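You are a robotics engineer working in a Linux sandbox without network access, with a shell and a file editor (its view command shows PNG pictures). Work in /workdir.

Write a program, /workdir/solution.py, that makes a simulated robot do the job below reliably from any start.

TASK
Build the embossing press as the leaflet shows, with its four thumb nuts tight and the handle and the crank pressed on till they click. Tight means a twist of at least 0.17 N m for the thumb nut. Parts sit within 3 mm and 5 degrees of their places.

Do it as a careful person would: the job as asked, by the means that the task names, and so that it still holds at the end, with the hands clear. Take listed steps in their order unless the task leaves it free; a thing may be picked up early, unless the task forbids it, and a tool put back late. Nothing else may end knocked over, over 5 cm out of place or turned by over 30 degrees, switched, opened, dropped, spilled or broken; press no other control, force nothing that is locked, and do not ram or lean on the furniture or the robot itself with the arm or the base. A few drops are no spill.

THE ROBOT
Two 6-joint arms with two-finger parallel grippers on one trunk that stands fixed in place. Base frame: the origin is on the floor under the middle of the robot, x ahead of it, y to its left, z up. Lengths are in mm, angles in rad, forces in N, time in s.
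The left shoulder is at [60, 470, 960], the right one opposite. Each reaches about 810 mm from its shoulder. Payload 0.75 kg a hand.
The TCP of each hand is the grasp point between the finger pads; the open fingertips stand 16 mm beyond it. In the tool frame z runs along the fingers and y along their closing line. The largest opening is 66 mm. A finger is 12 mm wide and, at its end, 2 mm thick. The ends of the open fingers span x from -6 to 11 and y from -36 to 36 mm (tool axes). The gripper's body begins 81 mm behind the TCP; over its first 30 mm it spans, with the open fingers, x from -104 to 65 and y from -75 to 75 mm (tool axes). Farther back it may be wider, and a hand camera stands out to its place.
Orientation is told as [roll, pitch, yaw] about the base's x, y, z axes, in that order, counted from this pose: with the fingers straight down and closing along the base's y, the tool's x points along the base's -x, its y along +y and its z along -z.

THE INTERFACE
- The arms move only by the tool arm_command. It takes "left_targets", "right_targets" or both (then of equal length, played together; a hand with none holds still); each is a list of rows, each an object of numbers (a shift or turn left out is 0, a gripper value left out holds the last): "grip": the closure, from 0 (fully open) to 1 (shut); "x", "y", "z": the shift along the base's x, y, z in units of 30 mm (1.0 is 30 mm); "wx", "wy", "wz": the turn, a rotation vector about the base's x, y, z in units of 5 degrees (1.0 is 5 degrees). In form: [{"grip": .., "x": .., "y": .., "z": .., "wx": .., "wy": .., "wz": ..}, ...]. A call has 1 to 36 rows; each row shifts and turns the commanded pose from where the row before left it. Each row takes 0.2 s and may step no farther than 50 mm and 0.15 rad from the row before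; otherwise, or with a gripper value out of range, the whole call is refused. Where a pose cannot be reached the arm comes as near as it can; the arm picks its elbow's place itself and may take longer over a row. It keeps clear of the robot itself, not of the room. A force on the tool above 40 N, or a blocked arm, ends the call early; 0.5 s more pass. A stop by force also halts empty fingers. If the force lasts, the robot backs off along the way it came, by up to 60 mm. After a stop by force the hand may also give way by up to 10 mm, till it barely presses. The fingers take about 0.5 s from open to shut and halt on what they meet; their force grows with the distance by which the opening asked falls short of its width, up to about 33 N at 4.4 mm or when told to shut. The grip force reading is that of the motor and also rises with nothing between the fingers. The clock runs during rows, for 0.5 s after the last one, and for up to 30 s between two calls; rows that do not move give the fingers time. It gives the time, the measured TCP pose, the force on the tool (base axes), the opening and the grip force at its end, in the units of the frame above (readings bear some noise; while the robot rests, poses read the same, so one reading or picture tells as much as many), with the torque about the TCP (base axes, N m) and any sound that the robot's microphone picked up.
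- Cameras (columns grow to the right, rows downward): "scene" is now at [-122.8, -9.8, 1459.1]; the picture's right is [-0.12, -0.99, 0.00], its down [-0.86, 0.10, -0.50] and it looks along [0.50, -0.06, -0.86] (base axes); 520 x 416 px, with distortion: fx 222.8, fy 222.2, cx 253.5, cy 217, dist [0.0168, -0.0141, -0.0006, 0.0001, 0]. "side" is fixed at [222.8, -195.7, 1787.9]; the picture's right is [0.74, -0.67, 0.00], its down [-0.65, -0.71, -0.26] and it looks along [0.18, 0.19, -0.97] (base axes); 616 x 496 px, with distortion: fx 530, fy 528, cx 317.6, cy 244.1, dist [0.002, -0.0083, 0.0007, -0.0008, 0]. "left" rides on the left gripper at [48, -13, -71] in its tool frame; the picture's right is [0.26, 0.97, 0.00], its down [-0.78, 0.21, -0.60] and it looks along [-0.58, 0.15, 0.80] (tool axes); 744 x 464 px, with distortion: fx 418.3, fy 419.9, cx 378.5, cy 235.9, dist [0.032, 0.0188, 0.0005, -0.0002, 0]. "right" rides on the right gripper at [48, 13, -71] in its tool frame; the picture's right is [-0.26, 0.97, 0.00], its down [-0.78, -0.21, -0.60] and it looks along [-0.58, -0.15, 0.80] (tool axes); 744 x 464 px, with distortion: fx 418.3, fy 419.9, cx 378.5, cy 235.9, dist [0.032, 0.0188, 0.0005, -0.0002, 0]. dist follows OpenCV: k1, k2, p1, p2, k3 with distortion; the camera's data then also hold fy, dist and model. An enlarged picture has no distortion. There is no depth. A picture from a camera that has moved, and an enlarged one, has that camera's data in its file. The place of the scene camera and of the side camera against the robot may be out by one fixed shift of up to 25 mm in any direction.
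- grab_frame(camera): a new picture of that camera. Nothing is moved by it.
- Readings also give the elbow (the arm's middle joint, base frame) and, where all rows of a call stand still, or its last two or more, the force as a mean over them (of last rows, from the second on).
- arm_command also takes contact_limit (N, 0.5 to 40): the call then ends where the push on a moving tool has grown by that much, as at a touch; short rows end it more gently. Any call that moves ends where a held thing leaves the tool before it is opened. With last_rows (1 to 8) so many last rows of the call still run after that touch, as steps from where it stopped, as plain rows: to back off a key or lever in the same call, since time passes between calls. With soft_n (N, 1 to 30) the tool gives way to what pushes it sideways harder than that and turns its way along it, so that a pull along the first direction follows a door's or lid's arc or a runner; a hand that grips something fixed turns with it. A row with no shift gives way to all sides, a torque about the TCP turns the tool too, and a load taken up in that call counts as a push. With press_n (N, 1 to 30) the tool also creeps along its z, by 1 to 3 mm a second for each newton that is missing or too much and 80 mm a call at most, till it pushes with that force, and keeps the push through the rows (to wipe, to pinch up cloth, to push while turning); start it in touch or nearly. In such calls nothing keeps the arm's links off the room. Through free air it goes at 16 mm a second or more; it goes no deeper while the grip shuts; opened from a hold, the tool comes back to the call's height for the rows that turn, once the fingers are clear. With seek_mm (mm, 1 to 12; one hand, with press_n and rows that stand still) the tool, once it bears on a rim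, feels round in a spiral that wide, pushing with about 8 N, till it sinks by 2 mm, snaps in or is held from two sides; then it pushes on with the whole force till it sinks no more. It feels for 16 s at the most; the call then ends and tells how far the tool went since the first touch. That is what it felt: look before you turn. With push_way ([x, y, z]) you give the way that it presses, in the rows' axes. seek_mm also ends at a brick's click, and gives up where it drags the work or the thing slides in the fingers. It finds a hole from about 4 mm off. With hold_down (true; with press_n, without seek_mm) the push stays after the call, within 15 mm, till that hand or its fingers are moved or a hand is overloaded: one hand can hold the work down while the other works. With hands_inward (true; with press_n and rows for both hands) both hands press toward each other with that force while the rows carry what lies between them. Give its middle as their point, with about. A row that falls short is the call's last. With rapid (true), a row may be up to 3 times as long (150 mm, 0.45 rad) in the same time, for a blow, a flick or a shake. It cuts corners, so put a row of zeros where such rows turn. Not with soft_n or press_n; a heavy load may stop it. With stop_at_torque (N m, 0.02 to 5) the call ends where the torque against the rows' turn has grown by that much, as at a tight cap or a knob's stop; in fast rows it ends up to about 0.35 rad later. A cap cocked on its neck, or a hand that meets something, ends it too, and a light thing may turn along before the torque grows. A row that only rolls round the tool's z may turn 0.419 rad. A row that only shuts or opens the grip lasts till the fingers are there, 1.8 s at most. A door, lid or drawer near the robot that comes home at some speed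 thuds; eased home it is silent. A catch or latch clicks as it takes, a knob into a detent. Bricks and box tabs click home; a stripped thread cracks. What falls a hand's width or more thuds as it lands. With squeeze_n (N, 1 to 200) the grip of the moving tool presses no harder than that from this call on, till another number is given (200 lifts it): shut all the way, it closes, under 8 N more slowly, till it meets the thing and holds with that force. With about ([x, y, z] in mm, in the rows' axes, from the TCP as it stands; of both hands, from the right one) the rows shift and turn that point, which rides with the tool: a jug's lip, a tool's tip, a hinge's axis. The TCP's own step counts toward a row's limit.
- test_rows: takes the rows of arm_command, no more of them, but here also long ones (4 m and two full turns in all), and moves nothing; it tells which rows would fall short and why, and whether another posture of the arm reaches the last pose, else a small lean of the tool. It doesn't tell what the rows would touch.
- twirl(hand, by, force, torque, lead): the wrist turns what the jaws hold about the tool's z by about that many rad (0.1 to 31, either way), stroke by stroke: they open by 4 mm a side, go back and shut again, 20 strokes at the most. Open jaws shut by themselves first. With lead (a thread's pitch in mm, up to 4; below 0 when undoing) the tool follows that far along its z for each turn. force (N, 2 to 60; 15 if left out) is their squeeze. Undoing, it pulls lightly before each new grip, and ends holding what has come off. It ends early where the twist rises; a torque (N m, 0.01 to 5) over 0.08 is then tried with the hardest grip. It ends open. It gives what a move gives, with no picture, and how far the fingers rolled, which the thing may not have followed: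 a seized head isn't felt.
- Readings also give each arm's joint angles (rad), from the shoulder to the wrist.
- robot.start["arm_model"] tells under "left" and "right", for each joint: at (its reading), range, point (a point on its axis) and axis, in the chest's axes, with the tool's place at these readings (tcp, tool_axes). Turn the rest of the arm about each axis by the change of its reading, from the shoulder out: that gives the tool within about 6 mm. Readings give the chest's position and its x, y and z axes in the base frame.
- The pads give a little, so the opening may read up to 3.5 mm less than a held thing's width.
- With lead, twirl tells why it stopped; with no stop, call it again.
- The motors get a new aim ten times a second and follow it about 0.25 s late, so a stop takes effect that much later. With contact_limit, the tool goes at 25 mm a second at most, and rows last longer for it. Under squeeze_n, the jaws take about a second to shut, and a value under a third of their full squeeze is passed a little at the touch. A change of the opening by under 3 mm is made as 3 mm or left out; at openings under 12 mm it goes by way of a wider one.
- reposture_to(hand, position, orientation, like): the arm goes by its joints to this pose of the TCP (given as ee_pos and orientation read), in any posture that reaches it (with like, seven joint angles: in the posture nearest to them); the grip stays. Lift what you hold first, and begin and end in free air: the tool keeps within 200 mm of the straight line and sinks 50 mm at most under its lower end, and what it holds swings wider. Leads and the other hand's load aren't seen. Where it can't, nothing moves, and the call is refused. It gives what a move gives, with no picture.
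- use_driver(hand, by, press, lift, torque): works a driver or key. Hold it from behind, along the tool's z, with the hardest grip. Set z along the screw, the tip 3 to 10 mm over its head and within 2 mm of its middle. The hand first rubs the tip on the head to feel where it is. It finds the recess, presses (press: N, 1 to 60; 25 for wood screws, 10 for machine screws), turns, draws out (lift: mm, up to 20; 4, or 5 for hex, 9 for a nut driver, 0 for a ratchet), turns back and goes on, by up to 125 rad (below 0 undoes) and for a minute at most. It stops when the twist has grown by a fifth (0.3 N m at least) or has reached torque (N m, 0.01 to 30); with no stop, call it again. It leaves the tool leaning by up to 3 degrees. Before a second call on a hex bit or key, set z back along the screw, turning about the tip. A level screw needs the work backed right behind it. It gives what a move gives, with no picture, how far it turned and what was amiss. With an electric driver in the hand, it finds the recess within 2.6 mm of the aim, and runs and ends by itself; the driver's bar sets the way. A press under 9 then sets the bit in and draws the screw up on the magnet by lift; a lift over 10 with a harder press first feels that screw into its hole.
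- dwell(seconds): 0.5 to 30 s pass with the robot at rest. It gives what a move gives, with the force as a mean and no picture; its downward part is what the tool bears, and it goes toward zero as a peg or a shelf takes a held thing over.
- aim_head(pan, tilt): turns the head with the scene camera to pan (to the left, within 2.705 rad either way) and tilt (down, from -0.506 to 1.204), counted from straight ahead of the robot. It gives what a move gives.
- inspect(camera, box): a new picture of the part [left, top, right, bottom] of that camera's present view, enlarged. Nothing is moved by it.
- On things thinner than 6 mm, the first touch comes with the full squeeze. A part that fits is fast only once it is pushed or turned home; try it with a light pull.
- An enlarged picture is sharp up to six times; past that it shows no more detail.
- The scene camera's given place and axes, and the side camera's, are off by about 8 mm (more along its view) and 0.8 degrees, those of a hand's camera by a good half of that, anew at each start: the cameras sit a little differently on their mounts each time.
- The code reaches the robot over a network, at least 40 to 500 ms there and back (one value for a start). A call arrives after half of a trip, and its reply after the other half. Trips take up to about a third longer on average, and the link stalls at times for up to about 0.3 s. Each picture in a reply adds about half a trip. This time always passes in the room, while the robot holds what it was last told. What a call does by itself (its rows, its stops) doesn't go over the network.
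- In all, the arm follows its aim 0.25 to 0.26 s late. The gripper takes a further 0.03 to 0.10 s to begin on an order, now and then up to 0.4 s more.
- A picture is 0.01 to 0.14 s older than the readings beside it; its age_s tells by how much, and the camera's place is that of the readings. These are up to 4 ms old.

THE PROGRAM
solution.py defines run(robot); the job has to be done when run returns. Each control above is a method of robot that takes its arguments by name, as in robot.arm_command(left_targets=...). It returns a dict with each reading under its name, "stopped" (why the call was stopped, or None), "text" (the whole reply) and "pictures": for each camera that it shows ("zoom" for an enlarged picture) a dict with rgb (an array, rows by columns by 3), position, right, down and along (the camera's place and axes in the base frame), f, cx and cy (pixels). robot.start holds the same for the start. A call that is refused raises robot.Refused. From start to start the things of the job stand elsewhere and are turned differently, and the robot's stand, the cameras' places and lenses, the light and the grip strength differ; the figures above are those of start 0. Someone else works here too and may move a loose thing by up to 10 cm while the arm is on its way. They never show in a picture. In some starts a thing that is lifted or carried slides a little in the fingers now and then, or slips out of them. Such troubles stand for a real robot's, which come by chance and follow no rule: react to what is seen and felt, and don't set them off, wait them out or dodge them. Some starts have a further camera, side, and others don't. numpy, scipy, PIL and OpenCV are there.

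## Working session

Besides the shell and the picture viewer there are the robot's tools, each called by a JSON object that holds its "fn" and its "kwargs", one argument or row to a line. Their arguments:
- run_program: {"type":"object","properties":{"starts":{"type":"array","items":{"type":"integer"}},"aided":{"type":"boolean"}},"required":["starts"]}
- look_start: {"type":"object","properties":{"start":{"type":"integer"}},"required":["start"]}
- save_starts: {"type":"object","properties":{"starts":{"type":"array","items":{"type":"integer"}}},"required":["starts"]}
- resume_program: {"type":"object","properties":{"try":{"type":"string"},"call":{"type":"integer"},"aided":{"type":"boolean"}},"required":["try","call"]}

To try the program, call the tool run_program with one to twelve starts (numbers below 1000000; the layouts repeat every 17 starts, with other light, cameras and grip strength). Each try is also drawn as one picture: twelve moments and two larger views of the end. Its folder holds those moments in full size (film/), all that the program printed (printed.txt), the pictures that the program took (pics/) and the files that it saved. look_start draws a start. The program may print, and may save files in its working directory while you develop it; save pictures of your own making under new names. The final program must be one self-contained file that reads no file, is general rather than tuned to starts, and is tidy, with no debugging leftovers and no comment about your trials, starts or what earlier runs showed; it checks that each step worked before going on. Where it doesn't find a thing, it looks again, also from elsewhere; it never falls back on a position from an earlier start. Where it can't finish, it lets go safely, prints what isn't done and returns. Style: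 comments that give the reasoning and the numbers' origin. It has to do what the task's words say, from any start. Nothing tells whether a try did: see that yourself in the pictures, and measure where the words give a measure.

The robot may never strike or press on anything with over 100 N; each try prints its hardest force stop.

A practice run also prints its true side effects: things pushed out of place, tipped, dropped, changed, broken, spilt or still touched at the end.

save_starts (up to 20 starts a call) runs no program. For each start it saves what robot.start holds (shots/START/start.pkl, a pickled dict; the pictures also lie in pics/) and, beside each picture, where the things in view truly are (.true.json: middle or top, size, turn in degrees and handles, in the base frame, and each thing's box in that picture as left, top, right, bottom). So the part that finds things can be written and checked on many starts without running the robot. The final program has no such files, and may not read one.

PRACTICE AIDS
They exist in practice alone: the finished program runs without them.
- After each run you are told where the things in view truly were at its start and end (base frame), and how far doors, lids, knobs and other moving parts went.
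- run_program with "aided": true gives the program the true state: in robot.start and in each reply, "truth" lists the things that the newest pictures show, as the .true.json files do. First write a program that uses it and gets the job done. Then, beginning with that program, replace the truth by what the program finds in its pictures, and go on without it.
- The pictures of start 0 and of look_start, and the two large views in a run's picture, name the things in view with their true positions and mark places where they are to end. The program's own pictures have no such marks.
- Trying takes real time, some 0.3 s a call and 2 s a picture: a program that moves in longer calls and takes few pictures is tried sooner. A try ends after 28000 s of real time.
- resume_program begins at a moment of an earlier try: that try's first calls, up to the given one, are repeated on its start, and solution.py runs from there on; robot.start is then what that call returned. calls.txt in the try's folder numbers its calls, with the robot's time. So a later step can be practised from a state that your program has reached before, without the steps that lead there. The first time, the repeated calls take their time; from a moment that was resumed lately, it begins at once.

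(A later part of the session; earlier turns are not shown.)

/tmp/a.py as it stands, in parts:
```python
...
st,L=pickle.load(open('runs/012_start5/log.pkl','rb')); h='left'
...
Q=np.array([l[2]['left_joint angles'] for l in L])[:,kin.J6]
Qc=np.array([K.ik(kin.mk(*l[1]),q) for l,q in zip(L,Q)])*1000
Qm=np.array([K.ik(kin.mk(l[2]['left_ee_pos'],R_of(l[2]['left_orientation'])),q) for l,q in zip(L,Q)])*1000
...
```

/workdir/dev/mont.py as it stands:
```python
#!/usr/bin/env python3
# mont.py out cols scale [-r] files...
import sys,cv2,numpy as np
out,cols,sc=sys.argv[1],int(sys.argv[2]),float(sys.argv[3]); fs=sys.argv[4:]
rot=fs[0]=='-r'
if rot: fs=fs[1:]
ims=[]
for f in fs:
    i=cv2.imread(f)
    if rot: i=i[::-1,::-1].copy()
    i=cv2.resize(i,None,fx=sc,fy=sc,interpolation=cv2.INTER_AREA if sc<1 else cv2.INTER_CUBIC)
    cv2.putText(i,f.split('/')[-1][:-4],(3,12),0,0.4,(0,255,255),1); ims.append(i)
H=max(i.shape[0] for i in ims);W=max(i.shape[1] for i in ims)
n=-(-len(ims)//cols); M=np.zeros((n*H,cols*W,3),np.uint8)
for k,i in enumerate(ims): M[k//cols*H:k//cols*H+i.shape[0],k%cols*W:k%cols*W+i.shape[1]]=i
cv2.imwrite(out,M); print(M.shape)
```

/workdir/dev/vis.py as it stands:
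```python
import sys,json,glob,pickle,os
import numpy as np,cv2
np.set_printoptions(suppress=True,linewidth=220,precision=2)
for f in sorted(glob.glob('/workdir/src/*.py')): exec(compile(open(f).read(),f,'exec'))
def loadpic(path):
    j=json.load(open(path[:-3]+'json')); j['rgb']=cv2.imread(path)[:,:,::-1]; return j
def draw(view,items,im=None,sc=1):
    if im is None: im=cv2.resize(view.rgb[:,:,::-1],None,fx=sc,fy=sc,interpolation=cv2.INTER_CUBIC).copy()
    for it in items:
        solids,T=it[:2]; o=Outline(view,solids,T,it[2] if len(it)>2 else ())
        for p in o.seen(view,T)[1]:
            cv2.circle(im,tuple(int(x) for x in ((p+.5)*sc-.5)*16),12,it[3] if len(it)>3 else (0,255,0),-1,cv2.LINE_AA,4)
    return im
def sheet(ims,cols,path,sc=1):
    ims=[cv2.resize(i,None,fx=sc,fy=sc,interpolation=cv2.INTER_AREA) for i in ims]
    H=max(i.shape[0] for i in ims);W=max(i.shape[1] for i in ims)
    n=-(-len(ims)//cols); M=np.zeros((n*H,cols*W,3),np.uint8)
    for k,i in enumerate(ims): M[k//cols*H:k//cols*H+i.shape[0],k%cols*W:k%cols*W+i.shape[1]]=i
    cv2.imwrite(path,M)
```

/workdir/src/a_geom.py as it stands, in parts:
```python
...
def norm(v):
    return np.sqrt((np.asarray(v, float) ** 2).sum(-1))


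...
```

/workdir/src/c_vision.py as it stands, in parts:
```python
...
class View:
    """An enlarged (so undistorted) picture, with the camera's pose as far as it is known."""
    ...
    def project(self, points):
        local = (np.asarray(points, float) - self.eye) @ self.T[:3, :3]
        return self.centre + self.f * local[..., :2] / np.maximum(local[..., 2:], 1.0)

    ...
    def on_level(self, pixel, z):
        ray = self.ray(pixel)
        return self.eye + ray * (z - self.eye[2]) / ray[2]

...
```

View /workdir/v/leaf.png

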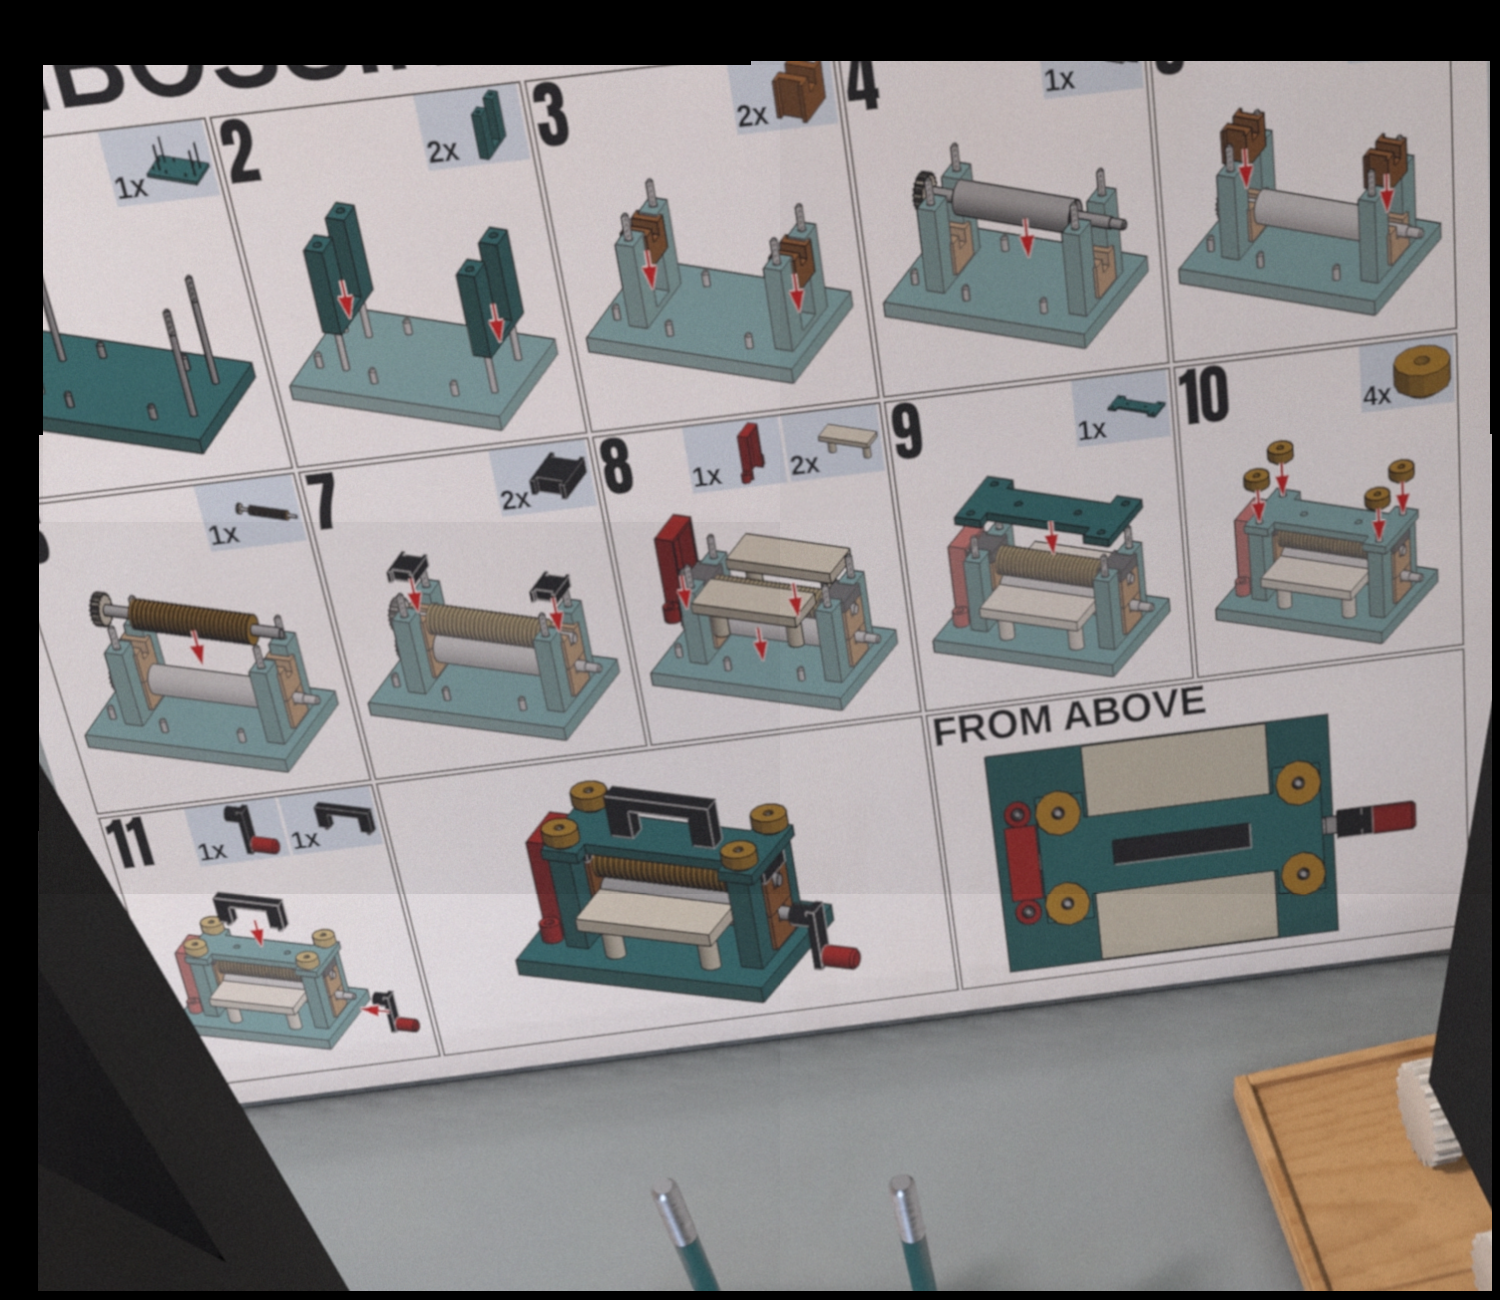

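```bash
cd /workdir && cat solution.py | tail -60; cat /tmp/a.py; cat dev/cal1.py dev/cal2.py dev/fing.py; ls v runs; ls runs/007_start5 runs/007_start5/pics
```

```text
        s.at=np.array(m['at'])[J6]; s.range=np.array(m['range'])[J6]
        s.pt=np.array(m['point'])[J6]+chest; a=np.array(m['axis'])[J6]; s.ax=a/np.linalg.norm(a,axis=1)[:,None]
        s.T=np.eye(4); s.T[:3,3]=np.array(m['tcp'])+chest
        U,_,V=np.linalg.svd(np.array(m['tool_axes']).T); s.T[:3,:3]=U@V
    def fk(s,q,jac=False):
        R=np.eye(3); t=np.zeros(3); A=[];P=[]
        for a,p,d in zip(s.ax,s.pt,q-s.at):
            A.append(R@a); P.append(R@p+t)
            r=rot(a*d); t=R@(p-r@p)+t; R=R@r
        T=np.eye(4); T[:3,:3]=R; T[:3,3]=t; T=T@s.T
        if not jac: return T
        A=np.array(A);P=np.array(P)
        return T,np.vstack([np.cross(A,T[:3,3]-P).T,A.T])
    def ik(s,T,q):
        q=np.array(q,float)
        for i in range(30):
            F,J=s.fk(q,True); e=np.r_[T[:3,3]-F[:3,3],rotvec(T[:3,:3]@F[:3,:3].T)]
            if np.abs(e).max()<1e-6: break
            d=np.linalg.solve(J,e); q+=d/max(1,np.abs(d).max()/0.3)
        return q
def mk(p,R):
    T=np.eye(4); T[:3,:3]=R; T[:3,3]=p; return T
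def plot(series,path,W=1500,H=130,names=None):
    out=[]
    cols=[(255,0,0),(0,0,255),(0,150,0),(0,0,0)]
    for k,ss in enumerate(series):
        im=np.full((H,W,3),255,np.uint8); lo=min(np.min(s) for s in ss); hi=max(np.max(s) for s in ss)+1e-9
        if lo<0<hi: y=int(H-5-(0-lo)/(hi-lo)*(H-10)); cv2.line(im,(0,y),(W,y),(200,200,200))
        for s,c in zip(ss,cols):
            x=np.linspace(70,W-5,len(s)); y=H-5-(np.array(s)-lo)/(hi-lo)*(H-10)
            cv2.polylines(im,[np.c_[x,y].astype(np.int32)],False,c,1,cv2.LINE_AA)
        cv2.putText(im,'%.1f'%hi,(2,12),0,.4,(0,0,0)); cv2.putText(im,'%.1f'%lo,(2,H-4),0,.4,(0,0,0)); im[-1]=0
        if names: cv2.putText(im,str(names[k]),(2,H//2),0,.45,(0,0,0))
        out.append(im)
    cv2.imwrite(path,np.vstack(out))
def run(robot):
    b=Bot(robot); L=[]
    rng=np.random.default_rng(1)
    b.go('right',[300,-400,1080],R_of([0,0,0]))
    h='left'; K=Kin(robot.start['arm_model'][h])
    def rec(tag,pic=False):
        p=robot.inspect(camera=h,box=[150,0,600,280])['pictures']['zoom'] if pic else None
        L.append((tag,b.cmd[h],{k:v for k,v in b.last.items() if k!='pictures'},p))
    R=R_of([0,0,-0.9]); p=np.array([370,30,920.])
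    b.last=robot.reposture_to(hand=h,position=p.tolist(),orientation=[0,0,-0.9]); b.cmd[h]=(p,R); b.show(h); rec('rep')
    b.go(h,p,R); b.show(h); rec('rep')
    q0=K.ik(mk(p,R),np.array(b.last[h+'_joint angles'])[J6]); d=np.zeros(6)
    def goq(q):
        T=K.fk(q); b.go(h,T[:3,3],T[:3,:3],step=45)
    for i in range(24):
        d[0]+=0.0006; goq(q0+d); rec('ramp0',True)
    for i in range(24):
        d[4]+=0.0012; goq(q0+d); rec('ramp4',True)
    for j in range(6):
        for i in range(25):
            d[j]+=np.exp(rng.uniform(np.log(.002),np.log(.05)))*np.sign(rng.normal(0,.03)-d[j]); goq(q0+d); rec('one%d'%j)
    for i in range(150):
        d+=np.exp(rng.uniform(np.log(.002),np.log(.04),6))*np.sign(rng.normal(0,.03,6)-d); goq(q0+d); rec('all')
        if i%3==0: goq(q0+d); rec('settle')
    pickle.dump((robot.start,L),open('log.pkl','wb'))
import sys; sys.path.insert(0,'/workdir/dev')
from vis import *
import kin
from lib0 import R_of
st,L=pickle.load(open('runs/012_start5/log.pkl','rb')); h='left'
K=kin.Kin(st['arm_model'][h])
Q=np.array([l[2]['left_joint angles'] for l in L])[:,kin.J6]
Qc=np.array([K.ik(kin.mk(*l[1]),q) for l,q in zip(L,Q)])*1000
Qm=np.array([K.ik(kin.mk(l[2]['left_ee_pos'],R_of(l[2]['left_orientation'])),q) for l,q in zip(L,Q)])*1000
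tags=np.array([l[0] for l in L])
for tag,j in(('ramp0',0),('ramp4',4)):
    idx=np.flatnonzero(tags==tag); g=[np.float32(cv2.cvtColor(L[i][3]['rgb'],cv2.COLOR_RGB2GRAY)) for i in idx]
    p0=cv2.goodFeaturesToTrack(g[0][:180],30,.03,10); v0=View(L[idx[0]][3]); P=v0.on_level(np.median(p0[:,0],0),754); sc=norm(P-v0.eye)/v0.f
    tr=[np.median(cv2.calcOpticalFlowPyrLK(np.uint8(g[0]),np.uint8(x),p0,None)[0]-p0,0)[0] for x in g]
    print(tag,'seen',(norm(np.array(tr))*sc).round(1)); print('      read',np.array([norm(View(L[i][3]).project(P)-v0.project(P))*sc for i in idx]).round(1))
ims=[]
for j in range(6):
    im=np.full((330,400,3),255,np.uint8); e=Qc[:,j]-Qm[:,j]; pre=Qc[1:,j]-Qm[:-1,j]; s=[12,4,6,12,12,12][j]
    for k in range(-40,41,5): cv2.line(im,(0,165-k*s),(400,165-k*s),(0,0,0) if k==0 else (220,220,220))
    cv2.line(im,(200,0),(200,330),(0,0,0))
    for a,b,t in zip(pre,e[1:],tags[1:]):
        if t in('all','one%d'%j,'settle'): cv2.circle(im,(int(200+a*3.3),int(165-b*s)),2,{'all':(255,0,0),'settle':(0,160,0)}.get(t,(0,0,255)),-1)
    cv2.putText(im,'q%d lag after vs before'%j,(3,14),0,.5,(0,0,0)); ims.append(im)
sheet(ims,3,'v/a.png')
tau=np.array([K.fk(q,True)[1].T@np.r_[np.array(l[2]['left_ft_force'])/1000,l[2]['left_wrist_torque']] for l,q in zip(L,Q)])
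print(tau.std(0),[round(np.corrcoef(tau[:,j],(Qc-Qm)[:,j])[0,1],2) for j in range(6)])
import sys; sys.path.insert(0,'/workdir/dev')
from vis import *
from lib0 import R_of
import kin
mounts=pickle.load(open('/tmp/mounts.pkl','rb')); k=0; OUT=[]
for s in (5,13,15):
    st,L=pickle.load(open(f'runs/011_start{s}/log.pkl','rb'))
    t=[t for t in st['truth'] if t['name']=='press base'][0]
    B=flat_pose(*t['centre'][:2],740,t['yaw']*DEG)@pose((9,0,0))
    for h in('left','right'):
        M=mounts[k]; k+=1; o=[]; Ms=[]
        for tag,hh,cmd,r,pic in L:
            if tag!='base' or hh!=h: continue
            E=pose(r[h+'_ee_pos'],R_of(r[h+'_orientation'])); Ms.append(step_between(M,inv(E)@camera_pose(pic)))
            v=View(pic,E@M); scr=fingers(66,E)
            f=locate(v,SHAPES['base'],B,spread(20,15,4,5),scr,reach=50,turns=np.arange(-4,5,4)*DEG,leans=np.arange(-4,5,4)*DEG,keep=3)
            f=refine(v,SHAPES['base'],f.T,B,spread(30,30,6,6),scr,doubt=spread(1,1,1,1))
            o.append(dict(cmd=cmd,r=r,pic=pic,E=E,B=f.T,q=f.quality,I=f.information))
        print(s,h,'q',np.percentile([x['q'] for x in o],[0,20,50]),'err',np.median([step_between(B,x['B'])/[1,1,1,DEG,DEG,DEG] for x in o],0),'M sd',np.std(Ms,0)*[1,1,1,1e3,1e3,1e3])
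        OUT.append(dict(s=s,h=h,M=M,B=B,o=o,model=st['arm_model'][h]))
pickle.dump(OUT,open('/tmp/cal.pkl','wb'))
import sys; sys.path.insert(0,'/workdir/dev')
from vis import *
import kin
from scipy.optimize import least_squares
OUT=pickle.load(open('/tmp/cal.pkl','rb'))
for a in OUT:
    K=kin.Kin(a['model']); h=a['h']; o=a['o']
    Q=np.array([K.ik(x['E'],np.array(x['r'][h+'_joint angles'])[kin.J6]) for x in o])
    dQ=np.sign(np.diff(np.r_[Q[:1],Q],axis=0))
    G=[]
    for q in Q:
        T,J=K.fk(q,True); c=-100*T[:3,2]; F=np.array([0,0,-1.]); G.append(J.T@np.r_[F,np.cross(c,F)])
    G=np.array(G)/[1,400,250,100,100,1]
    W=[np.linalg.cholesky(np.linalg.inv(np.linalg.inv(x['I'])+spread(.5,.5,.1,.1))).T for x in o]
    def errs(p):
        R=[]
        for q,x,g,d in zip(Q,o,G,dQ):
            T=K.fk(q+.01*(p[:6]+p[6:12]*g+p[12:18]*d+p[30:36]*np.tanh(g*20)))@stepped(np.eye(4),p[18:24]*[1,1,1,.01,.01,.01])
            R.append(step_between(stepped(a['B'],p[24:30]*[1,1,1,.01,.01,.01]),T@inv(x['E'])@x['B']))
        return np.array(R)
    print(a['s'],h)
    for name,sig in (('off',[4]*6+[0]*12+[0]*6+[.4,.4,0,0,0,.5]+[0]*6),('+tool,base',[4]*6+[0]*12+[3,3,5,1,1,1]+[5,5,5,1,1,.5]+[0]*6),('+grav',[4]*6+[0,3,3,3,3,0]+[0]*6+[3,3,5,1,1,1]+[5,5,5,1,1,.5]+[0]*6),('+lash',[4]*6+[0,3,3,3,3,0]+[1]*6+[3,3,5,1,1,1]+[5,5,5,1,1,.5]+[0,0,0,1,1,0])):
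        sig=np.array(sig,float); u=sig>0
        def full(x): p=np.zeros(36); p[u]=x; return p
        r=least_squares(lambda x:np.r_[np.concatenate([w@e for w,e in zip(W,errs(full(x)))]),x/sig[u]],np.zeros(u.sum()),loss='soft_l1',f_scale=2)
        p=full(r.x); e=errs(p)/[1,1,1,DEG,DEG,DEG]
        print('  ',name,'rms',1.48*np.median(np.abs(e),0),round(r.cost))
    print('    off',p[:6],'grav',p[7:11],'lash',p[12:18],p[33:35],'\n    tool',p[18:24],'base',p[24:30])
import sys; sys.path.insert(0,'/workdir/dev')
from vis import *
from lib0 import R_of
from scipy.optimize import least_squares
D=[]
for s in (5,13,15):
    st,L=pickle.load(open(f'runs/011_start{s}/log.pkl','rb'))
    for h in('left','right'):
        it=[l for l in L if l[0]=='finger' and l[1]==h]; r=it[0][3]
        M=inv(pose(r[h+'_ee_pos'],R_of(r[h+'_orientation'])))@camera_pose(it[0][4])
        D.append((h,M,[(l[3][h+'_gripper_width'],l[4]) for l in it]))
        if __name__=='__main__': print(s,h,M[:3,3],rotvec(M),[l[3][h+'_gripper_width'] for l in it],it[0][4]['f'],it[0][4]['rgb'].shape)
if __name__=='__main__':
    h,M,it=D[0]; v=View(it[0][1],M)
    def bp(u,vv,y): d=v.ray(np.array([u,vv])/.9); return v.eye+d*(y-v.eye[1])/d[1]
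    for u,vv,y in [(215,110,-33),(213,145,-33),(73,415,-33),(460,172,33),(445,200,33),(484,415,33),(618,312,33),(404,158,16.5),(391,188,16.5),(413,415,16.5),(522,291,16.5),(580,305,16.5),(625,345,16.5),(642,415,16.5),(405,268,0),(445,273,0),(477,330,0)]: print(bp(u,vv,y))
runs:
002_start1
003_start0
004_start0
005_start0
006_start0
007_start1
007_start2
007_start3
007_start4
007_start5
007_start6
007_start7
007_start8
008_start10
008_start11
008_start12
008_start13
008_start14
008_start15
008_start16
008_start17
008_start9
009_start0
010_start0
011_start13
011_start15
011_start5
012_start5

v:
a.png
b.png
leaf.png
runs/007_start5:
calls.txt
film
film.png
pics
printed.txt
solution.py
survey.pkl

runs/007_start5/pics:
000_left.json
000_left.png
000_right.json
000_right.png
000_scene.json
000_scene.png
000_side.json
000_side.png
005_scene.json
005_scene.png
006_zoom.json
006_zoom.png
007_zoom.json
007_zoom.png
008_zoom.json
008_zoom.png
```

```bash
cd /workdir && python dev/mont.py v/a.png 3 1.0 runs/007_start5/pics/00[678]_zoom.png runs/007_start8/pics/00[678]_zoom.png runs/008_start11/pics/00[678]_zoom.png; python - <<'E'
import json
for s in (5,8,11):
    t=json.load(open(f'/workdir/shots/{s}/pics/000_scene.true.json'))
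    t=t if isinstance(t,list) else t.get('things',t)
    print(s,[(x['name'],x['centre'],x['yaw']) for x in t])
E
```

```text
(1251, 1560, 3)
5 [('press base', [394.0, -17.0, 795.0], -8.0), ('side frame', [550.0, 349.0, 782.0], -91.0), ('side frame', [549.0, 291.0, 782.0], -91.0), ('bronze bearing block', [464.0, 352.0, 760.0], -91.0), ('bronze bearing block', [462.0, 290.0, 760.0], -91.0), ('bronze bearing block', [451.0, 225.0, 760.0], -146.0), ('bronze bearing block', [465.0, 93.0, 754.0], -102.0), ('pressure pad', [394.0, 343.0, 751.0], -162.0), ('pressure pad', [397.0, 292.0, 751.0], -91.0), ('plain steel roller', [579.0, -353.0, 762.0], -1.0), ('ribbed brass roller', [523.0, -343.0, 762.0], -1.0), ('feed plate', [350.0, -284.0, 766.0], -91.0), ('feed plate', [308.0, -407.0, 764.0], 57.0), ('gear guard', [547.0, 227.0, 784.0], -91.0), ('top bridge', [443.0, -346.0, 759.0], -91.0), ('thumb nut', [336.0, 355.0, 753.0], -91.0)]
8 [('press base', [480.0, -20.0, 795.0], -90.0), ('side frame', [553.0, 342.0, 782.0], -90.0), ('side frame', [553.0, 284.0, 782.0], -90.0), ('bronze bearing block', [451.0, 353.0, 760.0], -33.0), ('bronze bearing block', [457.0, 298.0, 760.0], 160.0), ('bronze bearing block', [467.0, 219.0, 760.0], -90.0), ('bronze bearing block', [375.0, 19.0, 754.0], 99.0), ('pressure pad', [401.0, 343.0, 751.0], -90.0), ('pressure pad', [401.0, 281.0, 751.0], -90.0), ('plain steel roller', [577.0, -345.0, 762.0], -1.0), ('ribbed brass roller', [522.0, -334.0, 762.0], -1.0), ('feed plate', [349.0, -273.0, 766.0], -91.0), ('feed plate', [282.0, -413.0, 760.0], 77.0), ('gear guard', [553.0, 220.0, 784.0], -90.0), ('top bridge', [442.0, -336.0, 759.0], -91.0), ('thumb nut', [339.0, 343.0, 753.0], -90.0)]
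11 [('press base', [502.0, -17.0, 795.0], 122.0), ('side frame', [653.0, 342.0, 782.0], -90.0), ('side frame', [653.0, 284.0, 782.0], -90.0), ('bronze bearing block', [567.0, 343.0, 760.0], -90.0), ('bronze bearing block', [543.0, 283.0, 760.0], 2.0), ('bronze bearing block', [567.0, 219.0, 760.0], -90.0), ('bronze bearing block', [578.0, 166.0, 760.0], -57.0), ('pressure pad', [501.0, 343.0, 751.0], -90.0), ('pressure pad', [501.0, 281.0, 751.0], -90.0), ('plain steel roller', [676.0, -335.0, 762.0], 0.0), ('ribbed brass roller', [620.0, -326.0, 762.0], 0.0), ('feed plate', [406.0, -273.0, 764.0], 28.0), ('feed plate', [440.0, -475.0, 760.0], -4.0), ('gear guard', [653.0, 220.0, 784.0], -90.0), ('top bridge', [541.0, -330.0, 759.0], -90.0), ('thumb nut', [439.0, 343.0, 753.0], -90.0)]
```

View /workdir/v/a.png

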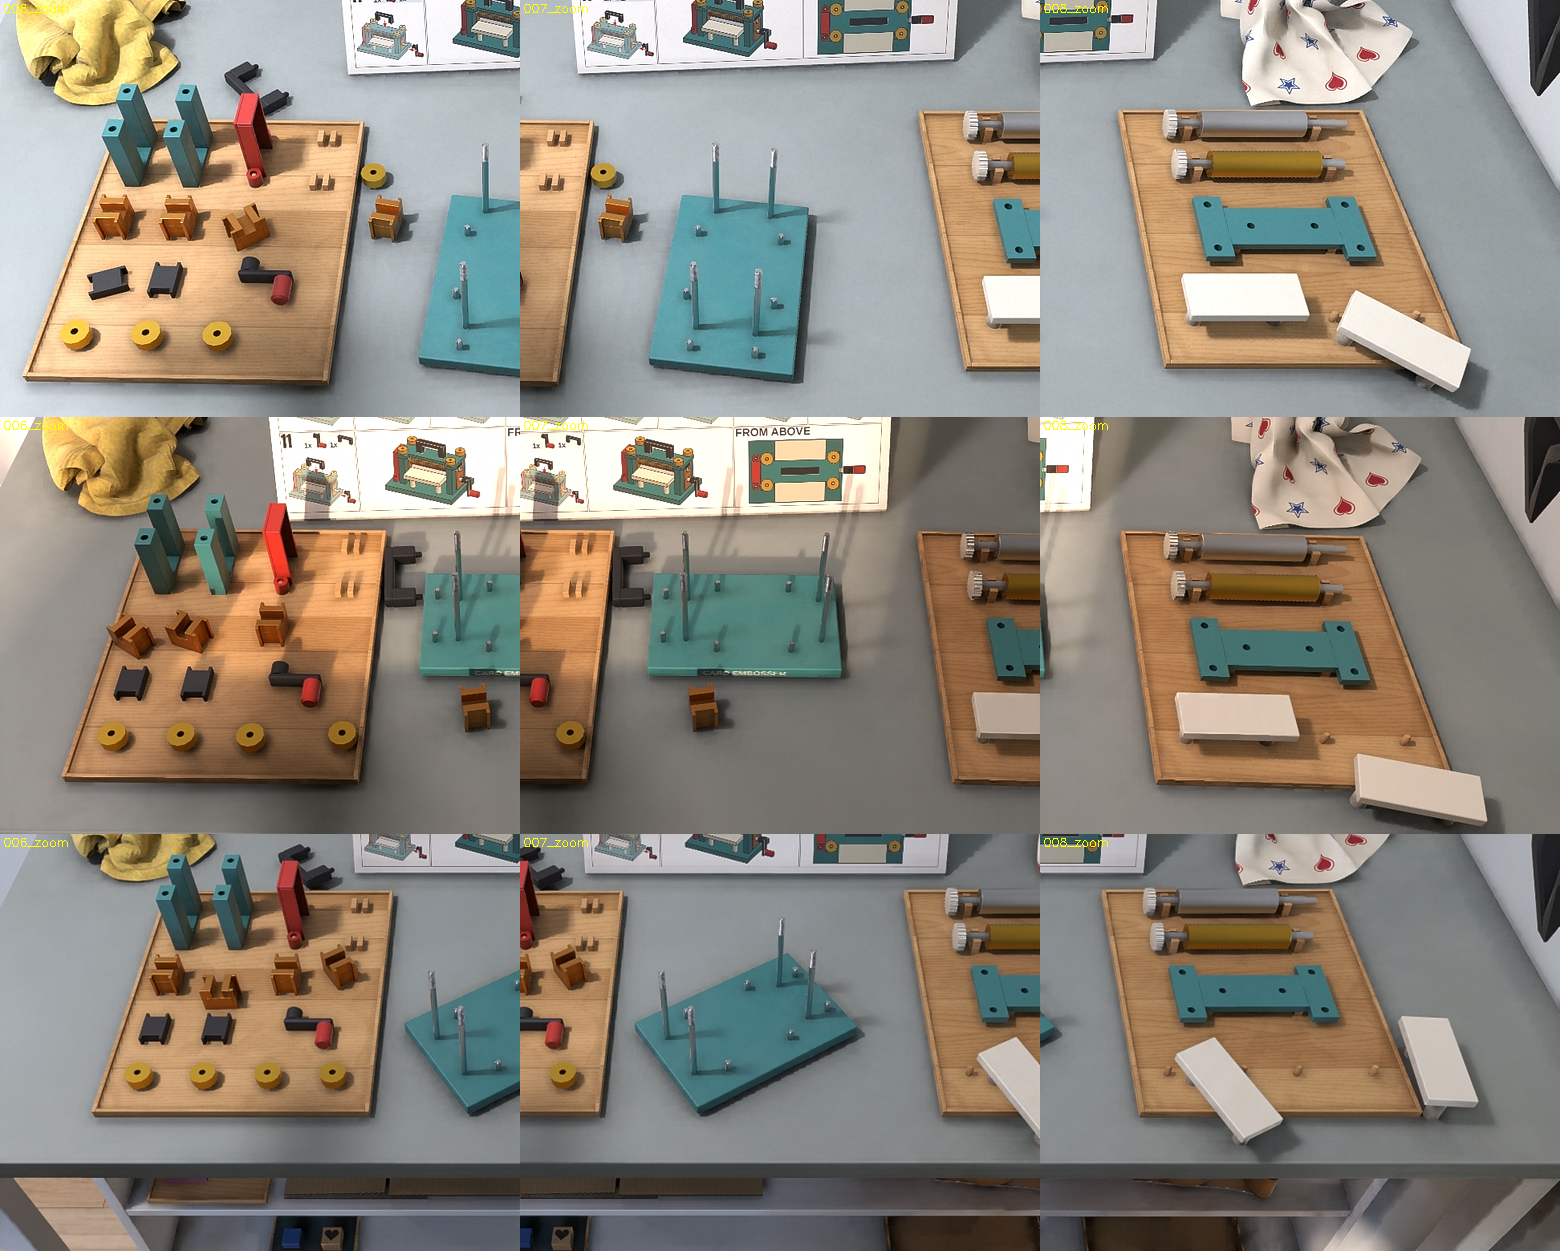

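```bash
cd /workdir && python /tmp/a.py; cat >> /tmp/a.py <<'E'
for tag in ('ramp0','ramp4'):
    idx=np.flatnonzero(tags==tag)
    print(np.c_[Qc[idx][:,[0,4]]-Qc[idx[0]][[0,4]],Qm[idx]-Qm[idx[0]],(Q[idx]-Q[idx[0]])*1000].round(1))
print(L[5][2]['text'])
E
python /tmp/a.py | tail -n +6
```

```text
ramp0 seen [ 0.   1.5  1.3  0.   0.9  0.7  1.   0.9  2.8  2.8  2.7  3.3  3.6  3.6  3.3  3.8  4.5  5.4  4.6  7.   6.9  9.3  9.6 10.7]
      read [0.  0.  0.  0.  1.  0.9 0.9 0.9 3.  3.  3.5 3.5 3.5 3.5 3.5 3.9 4.3 4.7 4.7 5.5 5.5 7.2 7.2 8.1]
ramp4 seen [ 0.   2.   0.3  0.3  0.3  3.1  2.2  3.4  3.4  3.3  3.3  5.8  7.6  6.9  7.1  4.8  7.1  8.  10.8  9.4 10.8 10.6 10.8 10.8]
      read [ 0.   2.1  0.5  0.5  0.5  3.   3.   3.   3.   3.1  3.1  6.5  6.7  6.6  6.6  6.6  6.6  8.3 10.  10.  10.  10.  10.  10. ]
[0.29 0.62 1.15 0.11 0.87 0.02] [np.float64(-0.15), np.float64(-0.13), np.float64(-0.44), np.float64(-0.16), np.float64(-0.15), np.float64(-0.06)]
[[ 0.   0.   0.   0.   0.   0.   0.   0.   0.   0.   0.   0.   0.   0. ]
 [ 0.6  0.   0.   0.   0.   0.   0.   0.   0.   0.   0.   0.   0.   0. ]
 [ 1.2  0.   0.   0.   0.   0.   0.   0.   0.   0.   0.   0.   0.   0. ]
 [ 1.8  0.   0.   0.   0.   0.   0.   0.   0.   0.   0.   0.   0.   0. ]
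 [ 2.4  0.   0.1  2.8 -4.4  0.   1.6  0.1  0.   2.  -4.   0.   0.   0. ]
 [ 3.   0.   0.1  2.8 -4.4  0.   1.6  0.1  0.   2.  -4.   0.   0.   1. ]
 [ 3.6  0.   0.1  2.8 -4.4  0.   1.6  0.1  0.   2.  -4.   0.   0.   1. ]
 [ 4.2  0.   0.1  2.8 -4.4  0.   1.6  0.1  0.   2.  -4.   0.   0.   1. ]
 [ 4.8  0.   2.6  2.3 -3.8 -0.1 -0.5  1.6  4.   2.  -4.   0.  -1.   1. ]
 [ 5.4  0.   2.7  2.7 -4.5 -0.1 -0.1  1.7  4.   2.  -4.   0.  -1.   1. ]
 [ 6.   0.   3.4  2.6 -4.4 -0.1 -0.2  0.4  4.   2.  -4.   0.  -1.   1. ]
 [ 6.6  0.   3.5  2.4 -4.  -0.1 -0.4  0.5  4.   2.  -4.   0.  -1.   1. ]
 [ 7.2  0.   3.5  2.4 -4.  -0.1 -0.4  0.5  4.   2.  -4.   0.  -1.   1. ]
 [ 7.8  0.   3.5  2.4 -4.  -0.1 -0.4  0.5  4.   2.  -4.   0.  -1.   1. ]
 [ 8.4  0.   3.5  2.4 -4.  -0.1 -0.4  0.5  4.   2.  -4.   0.  -1.   1. ]
 [ 9.   0.   4.4  1.5 -2.  -0.1 -1.4  1.4  5.   2.  -4.   0.  -1.   1. ]
 [ 9.6  0.   4.9  1.7 -2.5 -0.1 -1.2 -0.1  5.   2.  -4.   0.  -1.   1. ]
 [10.2  0.   5.7  1.2 -2.9 -0.1 -0.3  0.7  5.   2.  -4.   0.  -1.   1. ]
 [10.8  0.   6.4  1.2 -2.8 -0.1 -0.3 -0.6  7.   2.  -4.   0.  -1.   1. ]
 [11.4  0.   7.5  2.3 -3.8 -0.2 -2.4  0.5  7.   2.  -4.   0.  -3.   1. ]
 [12.   0.   7.5  2.3 -3.8 -0.2 -2.4  0.5  7.   2.  -4.   0.  -3.   1. ]
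 [12.6  0.   9.3  1.6 -2.3 -0.3 -4.3  2.4 11.   2.  -4.   0.  -3.   3. ]
 [13.2  0.   9.3  1.6 -2.3 -0.3 -4.3  2.4 11.   2.  -4.   0.  -3.   3. ]
 [13.8  0.  10.2  1.7 -2.4 -0.2 -4.2  5.3 11.   2.  -4.   0.  -3.   5. ]]
[[ 0.   0.   0.   0.   0.   0.   0.   0.   0.   0.   0.   0.   0.   0. ]
 [ 0.   1.2 -0.1  5.6 -7.   0.4  9.4 -5.1  0.   7.  -9.   0.  10.  -4. ]
 [ 0.   2.4 -0.   6.3 -7.4  0.2  6.  -5.   0.   7.  -7.   0.   5.  -4. ]
 [ 0.   3.6 -0.   6.3 -7.4  0.2  6.  -5.   0.   7.  -7.   0.   5.  -4. ]
 [ 0.   4.8 -0.   6.3 -7.4  0.2  6.  -5.   0.   7.  -7.   0.   5.  -4. ]
 [ 0.   6.  -0.3  5.6 -5.9  0.5 10.3 -5.3  0.   7.  -7.   0.  12.  -4. ]
 [ 0.   7.2 -0.2  4.9 -4.7  0.5  9.8 -5.3  0.   7.  -7.   0.  12.  -4. ]
 [ 0.   8.4 -0.2  4.9 -4.7  0.5  9.8 -5.3  0.   7.  -7.   0.  12.  -4. ]
 [ 0.   9.6 -0.2  4.9 -4.7  0.5  9.8 -5.3  0.   7.  -7.   0.  12.  -4. ]
 [ 0.  10.8 -0.2  4.9 -4.7  0.6  9.8 -3.3  0.   7.  -7.   0.  12.  -4. ]
 [ 0.  12.  -0.2  4.9 -4.7  0.6  9.8 -3.3  0.   7.  -7.   0.  12.  -4. ]
 [ 0.  13.2 -0.7  6.5 -7.1  1.1 19.5 -4.8  0.   7.  -7.   0.  19.  -4. ]
 [ 0.  14.4 -0.7  6.1 -6.6  1.2 20.5 -3.8  0.   7.  -7.   0.  21.  -4. ]
 [ 0.  15.6 -0.7  6.1 -6.6  1.2 20.5 -3.8  0.   7.  -7.   0.  21.  -4. ]
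 [ 0.  16.8 -0.6  5.2 -5.   1.1 18.8 -3.7  0.   7.  -7.   0.  21.  -4. ]
 [ 0.  18.  -0.6  5.2 -5.   1.1 18.8 -3.7  0.   7.  -7.   0.  21.  -4. ]
 [ 0.  19.2 -0.6  5.2 -4.7  1.1 18.5 -3.7  0.   7.  -7.   0.  21.  -4. ]
 [ 0.  20.4 -0.   6.5 -7.6 -0.6 25.2 -3.   0.   7.  -7.   0.  24.  -4. ]
 [ 0.  21.6  0.1  5.6 -5.9 -0.3 29.3 -2.9  0.   7.  -7.   0.  29.  -4. ]
 [ 0.  22.8  0.1  5.6 -5.9 -0.3 29.3 -2.9  0.   7.  -7.   0.  29.  -4. ]
 [ 0.  24.   0.1  5.6 -5.9 -0.3 29.3 -2.9  0.   7.  -7.   0.  29.  -4. ]
 [ 0.  25.2  0.   4.  -3.  -0.4 26.1 -3.   0.   7.  -7.   0.  29.  -4. ]
 [ 0.  26.4  0.   4.  -3.  -0.4 26.1 -3.   0.   7.  -7.   0.  29.  -4. ]
 [ 0.  27.6  0.   4.  -3.  -0.4 26.1 -3.   0.   7.  -7.   0.  29.  -4. ]]
t: 9.5
left_ee_pos: [366.7, 32.8, 911.6]
left_orientation: [0.0, 0.023, -0.899]
left_ft_force: [-3.0, 4.6, 0.0]
left_wrist_torque: [0.05, 0.08, 0.02]
left_gripper_width: 65.9
left_gripper_force: 0.1
left_joint angles: [0.958, 0.712, 0.0, 0.983, 0.002, 1.471, 0.058]
left_elbow: [199.0, 273.2, 1148.0]
right_ee_pos: [301.8, -399.0, 1085.2]
right_orientation: [0.014, 0.003, 0.002]
right_ft_force: [4.1, 0.8, 3.0]
right_wrist_torque: [-0.07, 0.09, 0.01]
right_gripper_width: 65.9
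right_gripper_force: 0.1
right_joint angles: [0.274, -0.351, 0.0, 1.847, 0.014, 1.646, 0.272]
right_elbow: [15.0, -483.0, 1261.9]
left joints allow a turn about the tool's z of: [2.967, -2.967]
chest position: [0.0, 0.0, 960.0]
chest axes: [[1.0, 0.0, 0.0], [0.0, 1.0, 0.0], [0.0, 0.0, 1.0]]
head pan, tilt: [-0.134, 1.035]
```

View /workdir/v/a.png

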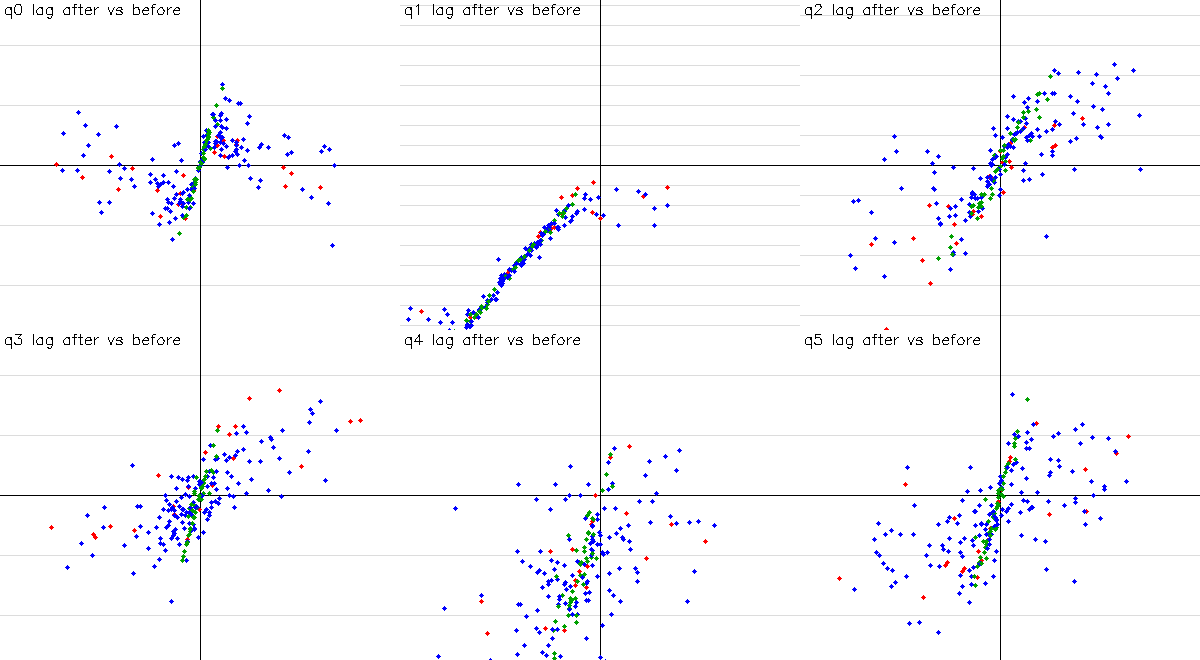

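```bash
cd /workdir && cat > /tmp/b.py <<'E'
import sys; sys.path.insert(0,'/workdir/dev')
from vis import *
st,L=pickle.load(open('runs/012_start5/log.pkl','rb')); h='left'
it=[l for l in L if l[3] is not None]
g=[np.float32(cv2.cvtColor(l[3]['rgb'],cv2.COLOR_RGB2GRAY)) for l in it]
v0=View(it[0][3]); P=v0.on_level((370,100),754)
for l,x in list(zip(it,g))[:40]:
    W=np.eye(2,3,dtype=np.float32); d=View(l[3]).project(P)-v0.project(P); W[:,2]=d
    _,W=cv2.findTransformECC(g[0][:170],x[:170],W,cv2.MOTION_TRANSLATION,(3,100,1e-6),None,5)
    print(l[2]['t'],l[2]['left_ee_pos'],l[2]['left_orientation'],np.round(l[3]['position'],2),np.round(l[3]['along'],4).tolist(),d.round(1),W[:,2].round(1),l[3].get('age_s'))
sheet([it[k][3]['rgb'][:,:,::-1] for k in (0,1)],2,'v/a.png',.7)
print(norm(P-v0.eye)/v0.f)
E
python /tmp/b.py
```

```text
6.6 [366.7, 32.8, 911.6] [0.0, 0.023, -0.899] [328.8  61.3 983.3] [0.4663, -0.3426, -0.8156] [0. 0.] [-0.  0.] 0.115
7.5 [366.7, 32.8, 911.6] [0.0, 0.023, -0.899] [328.8  61.3 983.4] [0.4663, -0.3426, -0.8156] [ 0.  -0.1] [0. 0.] 0.103
8.5 [366.7, 32.8, 911.6] [0.0, 0.023, -0.899] [328.8  61.3 983.4] [0.4663, -0.3426, -0.8156] [ 0.  -0.1] [ 0. -0.] 0.118
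9.5 [366.7, 32.8, 911.6] [0.0, 0.023, -0.899] [328.8  61.3 983.4] [0.4663, -0.3426, -0.8156] [ 0.  -0.1] [ 0. -0.] 0.117
10.5 [367.0, 32.3, 911.4] [0.0, 0.023, -0.899] [329.1  60.8 983.1] [0.4668, -0.3432, -0.8151] [ 0.9 -2.4] [ 1.3 -3.2] 0.116
11.5 [367.0, 32.3, 911.4] [0.0, 0.023, -0.899] [329.1  60.8 983.1] [0.467, -0.3429, -0.8151] [ 0.8 -2.4] [ 1.2 -3.2] 0.114
12.4 [367.0, 32.3, 911.4] [0.0, 0.023, -0.899] [329.1  60.8 983.1] [0.467, -0.3429, -0.8151] [ 0.8 -2.4] [ 1.2 -3.3] 0.089
13.4 [367.0, 32.3, 911.4] [0.0, 0.023, -0.899] [329.1  60.8 983.1] [0.467, -0.3429, -0.8151] [ 0.8 -2.4] [ 1.2 -3.3] 0.111
14.4 [366.1, 31.3, 911.5] [0.0, 0.021, -0.9] [328.2  59.8 982.9] [0.4667, -0.3455, -0.8141] [ 6.1 -3.2] [ 7.1 -2.1] 0.11
15.3 [366.1, 31.2, 911.5] [0.0, 0.021, -0.9] [328.2  59.8 982.9] [0.4667, -0.3455, -0.8141] [ 6.1 -3.2] [ 7.1 -2.1] 0.109
16.3 [365.8, 31.0, 911.5] [0.0, 0.021, -0.902] [327.8  59.5 982.9] [0.4664, -0.3459, -0.8141] [ 7.8 -2.7] [ 8.5 -1.1] 0.107
17.3 [365.7, 31.0, 911.5] [0.0, 0.021, -0.902] [327.8  59.5 982.9] [0.4664, -0.3459, -0.8141] [ 7.8 -2.7] [ 8.8 -0.9] 0.096
18.3 [365.7, 31.0, 911.5] [0.0, 0.021, -0.902] [327.8  59.5 982.9] [0.4664, -0.3459, -0.8141] [ 7.8 -2.7] [ 8.8 -0.9] 0.094
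19.2 [365.7, 31.0, 911.5] [0.0, 0.021, -0.902] [327.8  59.5 982.9] [0.4664, -0.3459, -0.8141] [ 7.8 -2.7] [ 8.8 -0.9] 0.093
20.3 [365.7, 31.0, 911.5] [0.0, 0.021, -0.902] [327.8  59.5 982.9] [0.4664, -0.3459, -0.8141] [ 7.8 -2.7] [ 8.8 -0.9] 0.111
21.3 [365.2, 30.9, 911.4] [0.0, 0.021, -0.902] [327.4  59.3 982.9] [0.4659, -0.3464, -0.8142] [ 9.3 -1.9] [10.4  0.1] 0.12
22.3 [365.0, 30.7, 911.4] [0.0, 0.021, -0.904] [327.2  59.1 982.9] [0.4658, -0.3466, -0.8142] [10.3 -1.8] [11.5  1. ] 0.118
23.4 [364.6, 30.5, 911.8] [0.0, 0.021, -0.904] [326.9  58.9 982.9] [0.4655, -0.347, -0.8142] [11.5 -1.4] [13.   1.9] 0.119
24.4 [364.3, 30.3, 911.8] [0.0, 0.021, -0.906] [326.4  59.  982.9] [0.4654, -0.347, -0.8143] [12.1  0.2] [14.4  2.9] 0.118
25.3 [364.2, 29.5, 911.5] [0.0, 0.019, -0.906] [326.1  58.7 982.8] [0.4658, -0.3481, -0.8136] [13.9 -0.5] [16.4  1.9] 0.106
26.3 [364.2, 29.5, 911.5] [0.0, 0.019, -0.906] [326.1  58.7 982.8] [0.4658, -0.3481, -0.8136] [13.9 -0.5] [16.4  1.9] 0.095
27.2 [363.4, 28.9, 911.4] [0.0, 0.018, -0.906] [325.3  57.7 983. ] [0.4663, -0.3493, -0.8127] [18.4 -1.7] [21.   2.3] 0.117
28.2 [363.4, 28.9, 911.4] [0.0, 0.018, -0.906] [325.3  57.7 983. ] [0.4663, -0.3493, -0.8127] [18.4 -1.7] [21.1  2.3] 0.092
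29.2 [363.0, 28.6, 911.4] [0.0, 0.018, -0.904] [324.6  57.1 982.9] [0.4664, -0.3493, -0.8126] [21.3 -1.1] [21.7  2.1] 0.091
30.2 [362.3, 27.7, 911.6] [0.0, 0.018, -0.906] [324.4  57.  982.9] [0.4662, -0.3496, -0.8126] [22.  -0.8] [23.8  2.5] 0.089
31.1 [362.0, 28.1, 910.7] [0.0, 0.026, -0.911] [324.6  56.9 982.6] [0.4605, -0.3464, -0.8173] [21.1  5.2] [22.5  9. ] 0.111
32.1 [362.4, 27.5, 910.4] [0.0, 0.023, -0.911] [324.9  56.3 982. ] [0.4627, -0.349, -0.8149] [22.8  0.3] [26.2  5.2] 0.11
33.1 [362.4, 27.5, 910.4] [0.0, 0.023, -0.911] [324.9  56.3 982. ] [0.4627, -0.349, -0.8149] [22.8  0.3] [26.2  5.3] 0.108
34.0 [362.4, 27.5, 910.4] [0.0, 0.023, -0.911] [324.9  56.3 982. ] [0.4627, -0.349, -0.8149] [22.8  0.3] [26.3  5.4] 0.107
35.0 [361.8, 28.5, 910.4] [0.0, 0.028, -0.911] [324.3  57.  982.3] [0.4598, -0.3446, -0.8184] [20.6  8. ] [21.  12.3] 0.106
36.0 [361.7, 28.6, 910.4] [0.0, 0.028, -0.911] [324.3  57.  982.3] [0.4598, -0.3446, -0.8185] [20.6  8.1] [21.  12.3] 0.094
36.9 [361.7, 28.6, 910.4] [0.0, 0.028, -0.911] [324.3  57.  982.3] [0.4598, -0.3446, -0.8185] [20.6  8.1] [21.1 12.4] 0.116
37.9 [361.7, 28.6, 910.4] [0.0, 0.028, -0.911] [324.3  57.  982.3] [0.4598, -0.3446, -0.8185] [20.6  8.1] [21.1 12.4] 0.091
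38.9 [361.7, 28.6, 910.4] [0.0, 0.028, -0.909] [324.3  57.  982.3] [0.4601, -0.3442, -0.8185] [20.5  8.2] [20.8 12.2] 0.113
39.8 [361.7, 28.6, 910.4] [0.0, 0.028, -0.909] [324.3  57.  982.3] [0.4601, -0.3442, -0.8185] [20.5  8.2] [20.8 12.2] 0.102
40.8 [361.0, 29.9, 910.3] [0.0, 0.037, -0.91] [323.9  58.1 982.6] [0.4557, -0.3385, -0.8233] [16.5 18. ] [15.7 21.1] 0.121
41.8 [360.8, 30.1, 910.4] [0.0, 0.038, -0.909] [323.9  58.1 982.6] [0.4555, -0.3382, -0.8235] [16.4 18.3] [14.8 23.6] 0.106
42.8 [360.8, 30.1, 910.4] [0.0, 0.038, -0.909] [323.9  58.1 982.6] [0.4555, -0.3383, -0.8235] [16.4 18.3] [14.7 23.5] 0.104
43.8 [360.8, 30.1, 910.4] [0.0, 0.037, -0.909] [323.9  58.1 982.6] [0.4556, -0.3384, -0.8234] [16.5 18.1] [14.9 23.4] 0.103
44.7 [360.8, 30.1, 910.4] [0.0, 0.037, -0.909] [323.9  58.1 982.6] [0.4556, -0.3384, -0.8234] [16.5 18.1] [14.8 23.2] 0.101
0.3366255284287538
```

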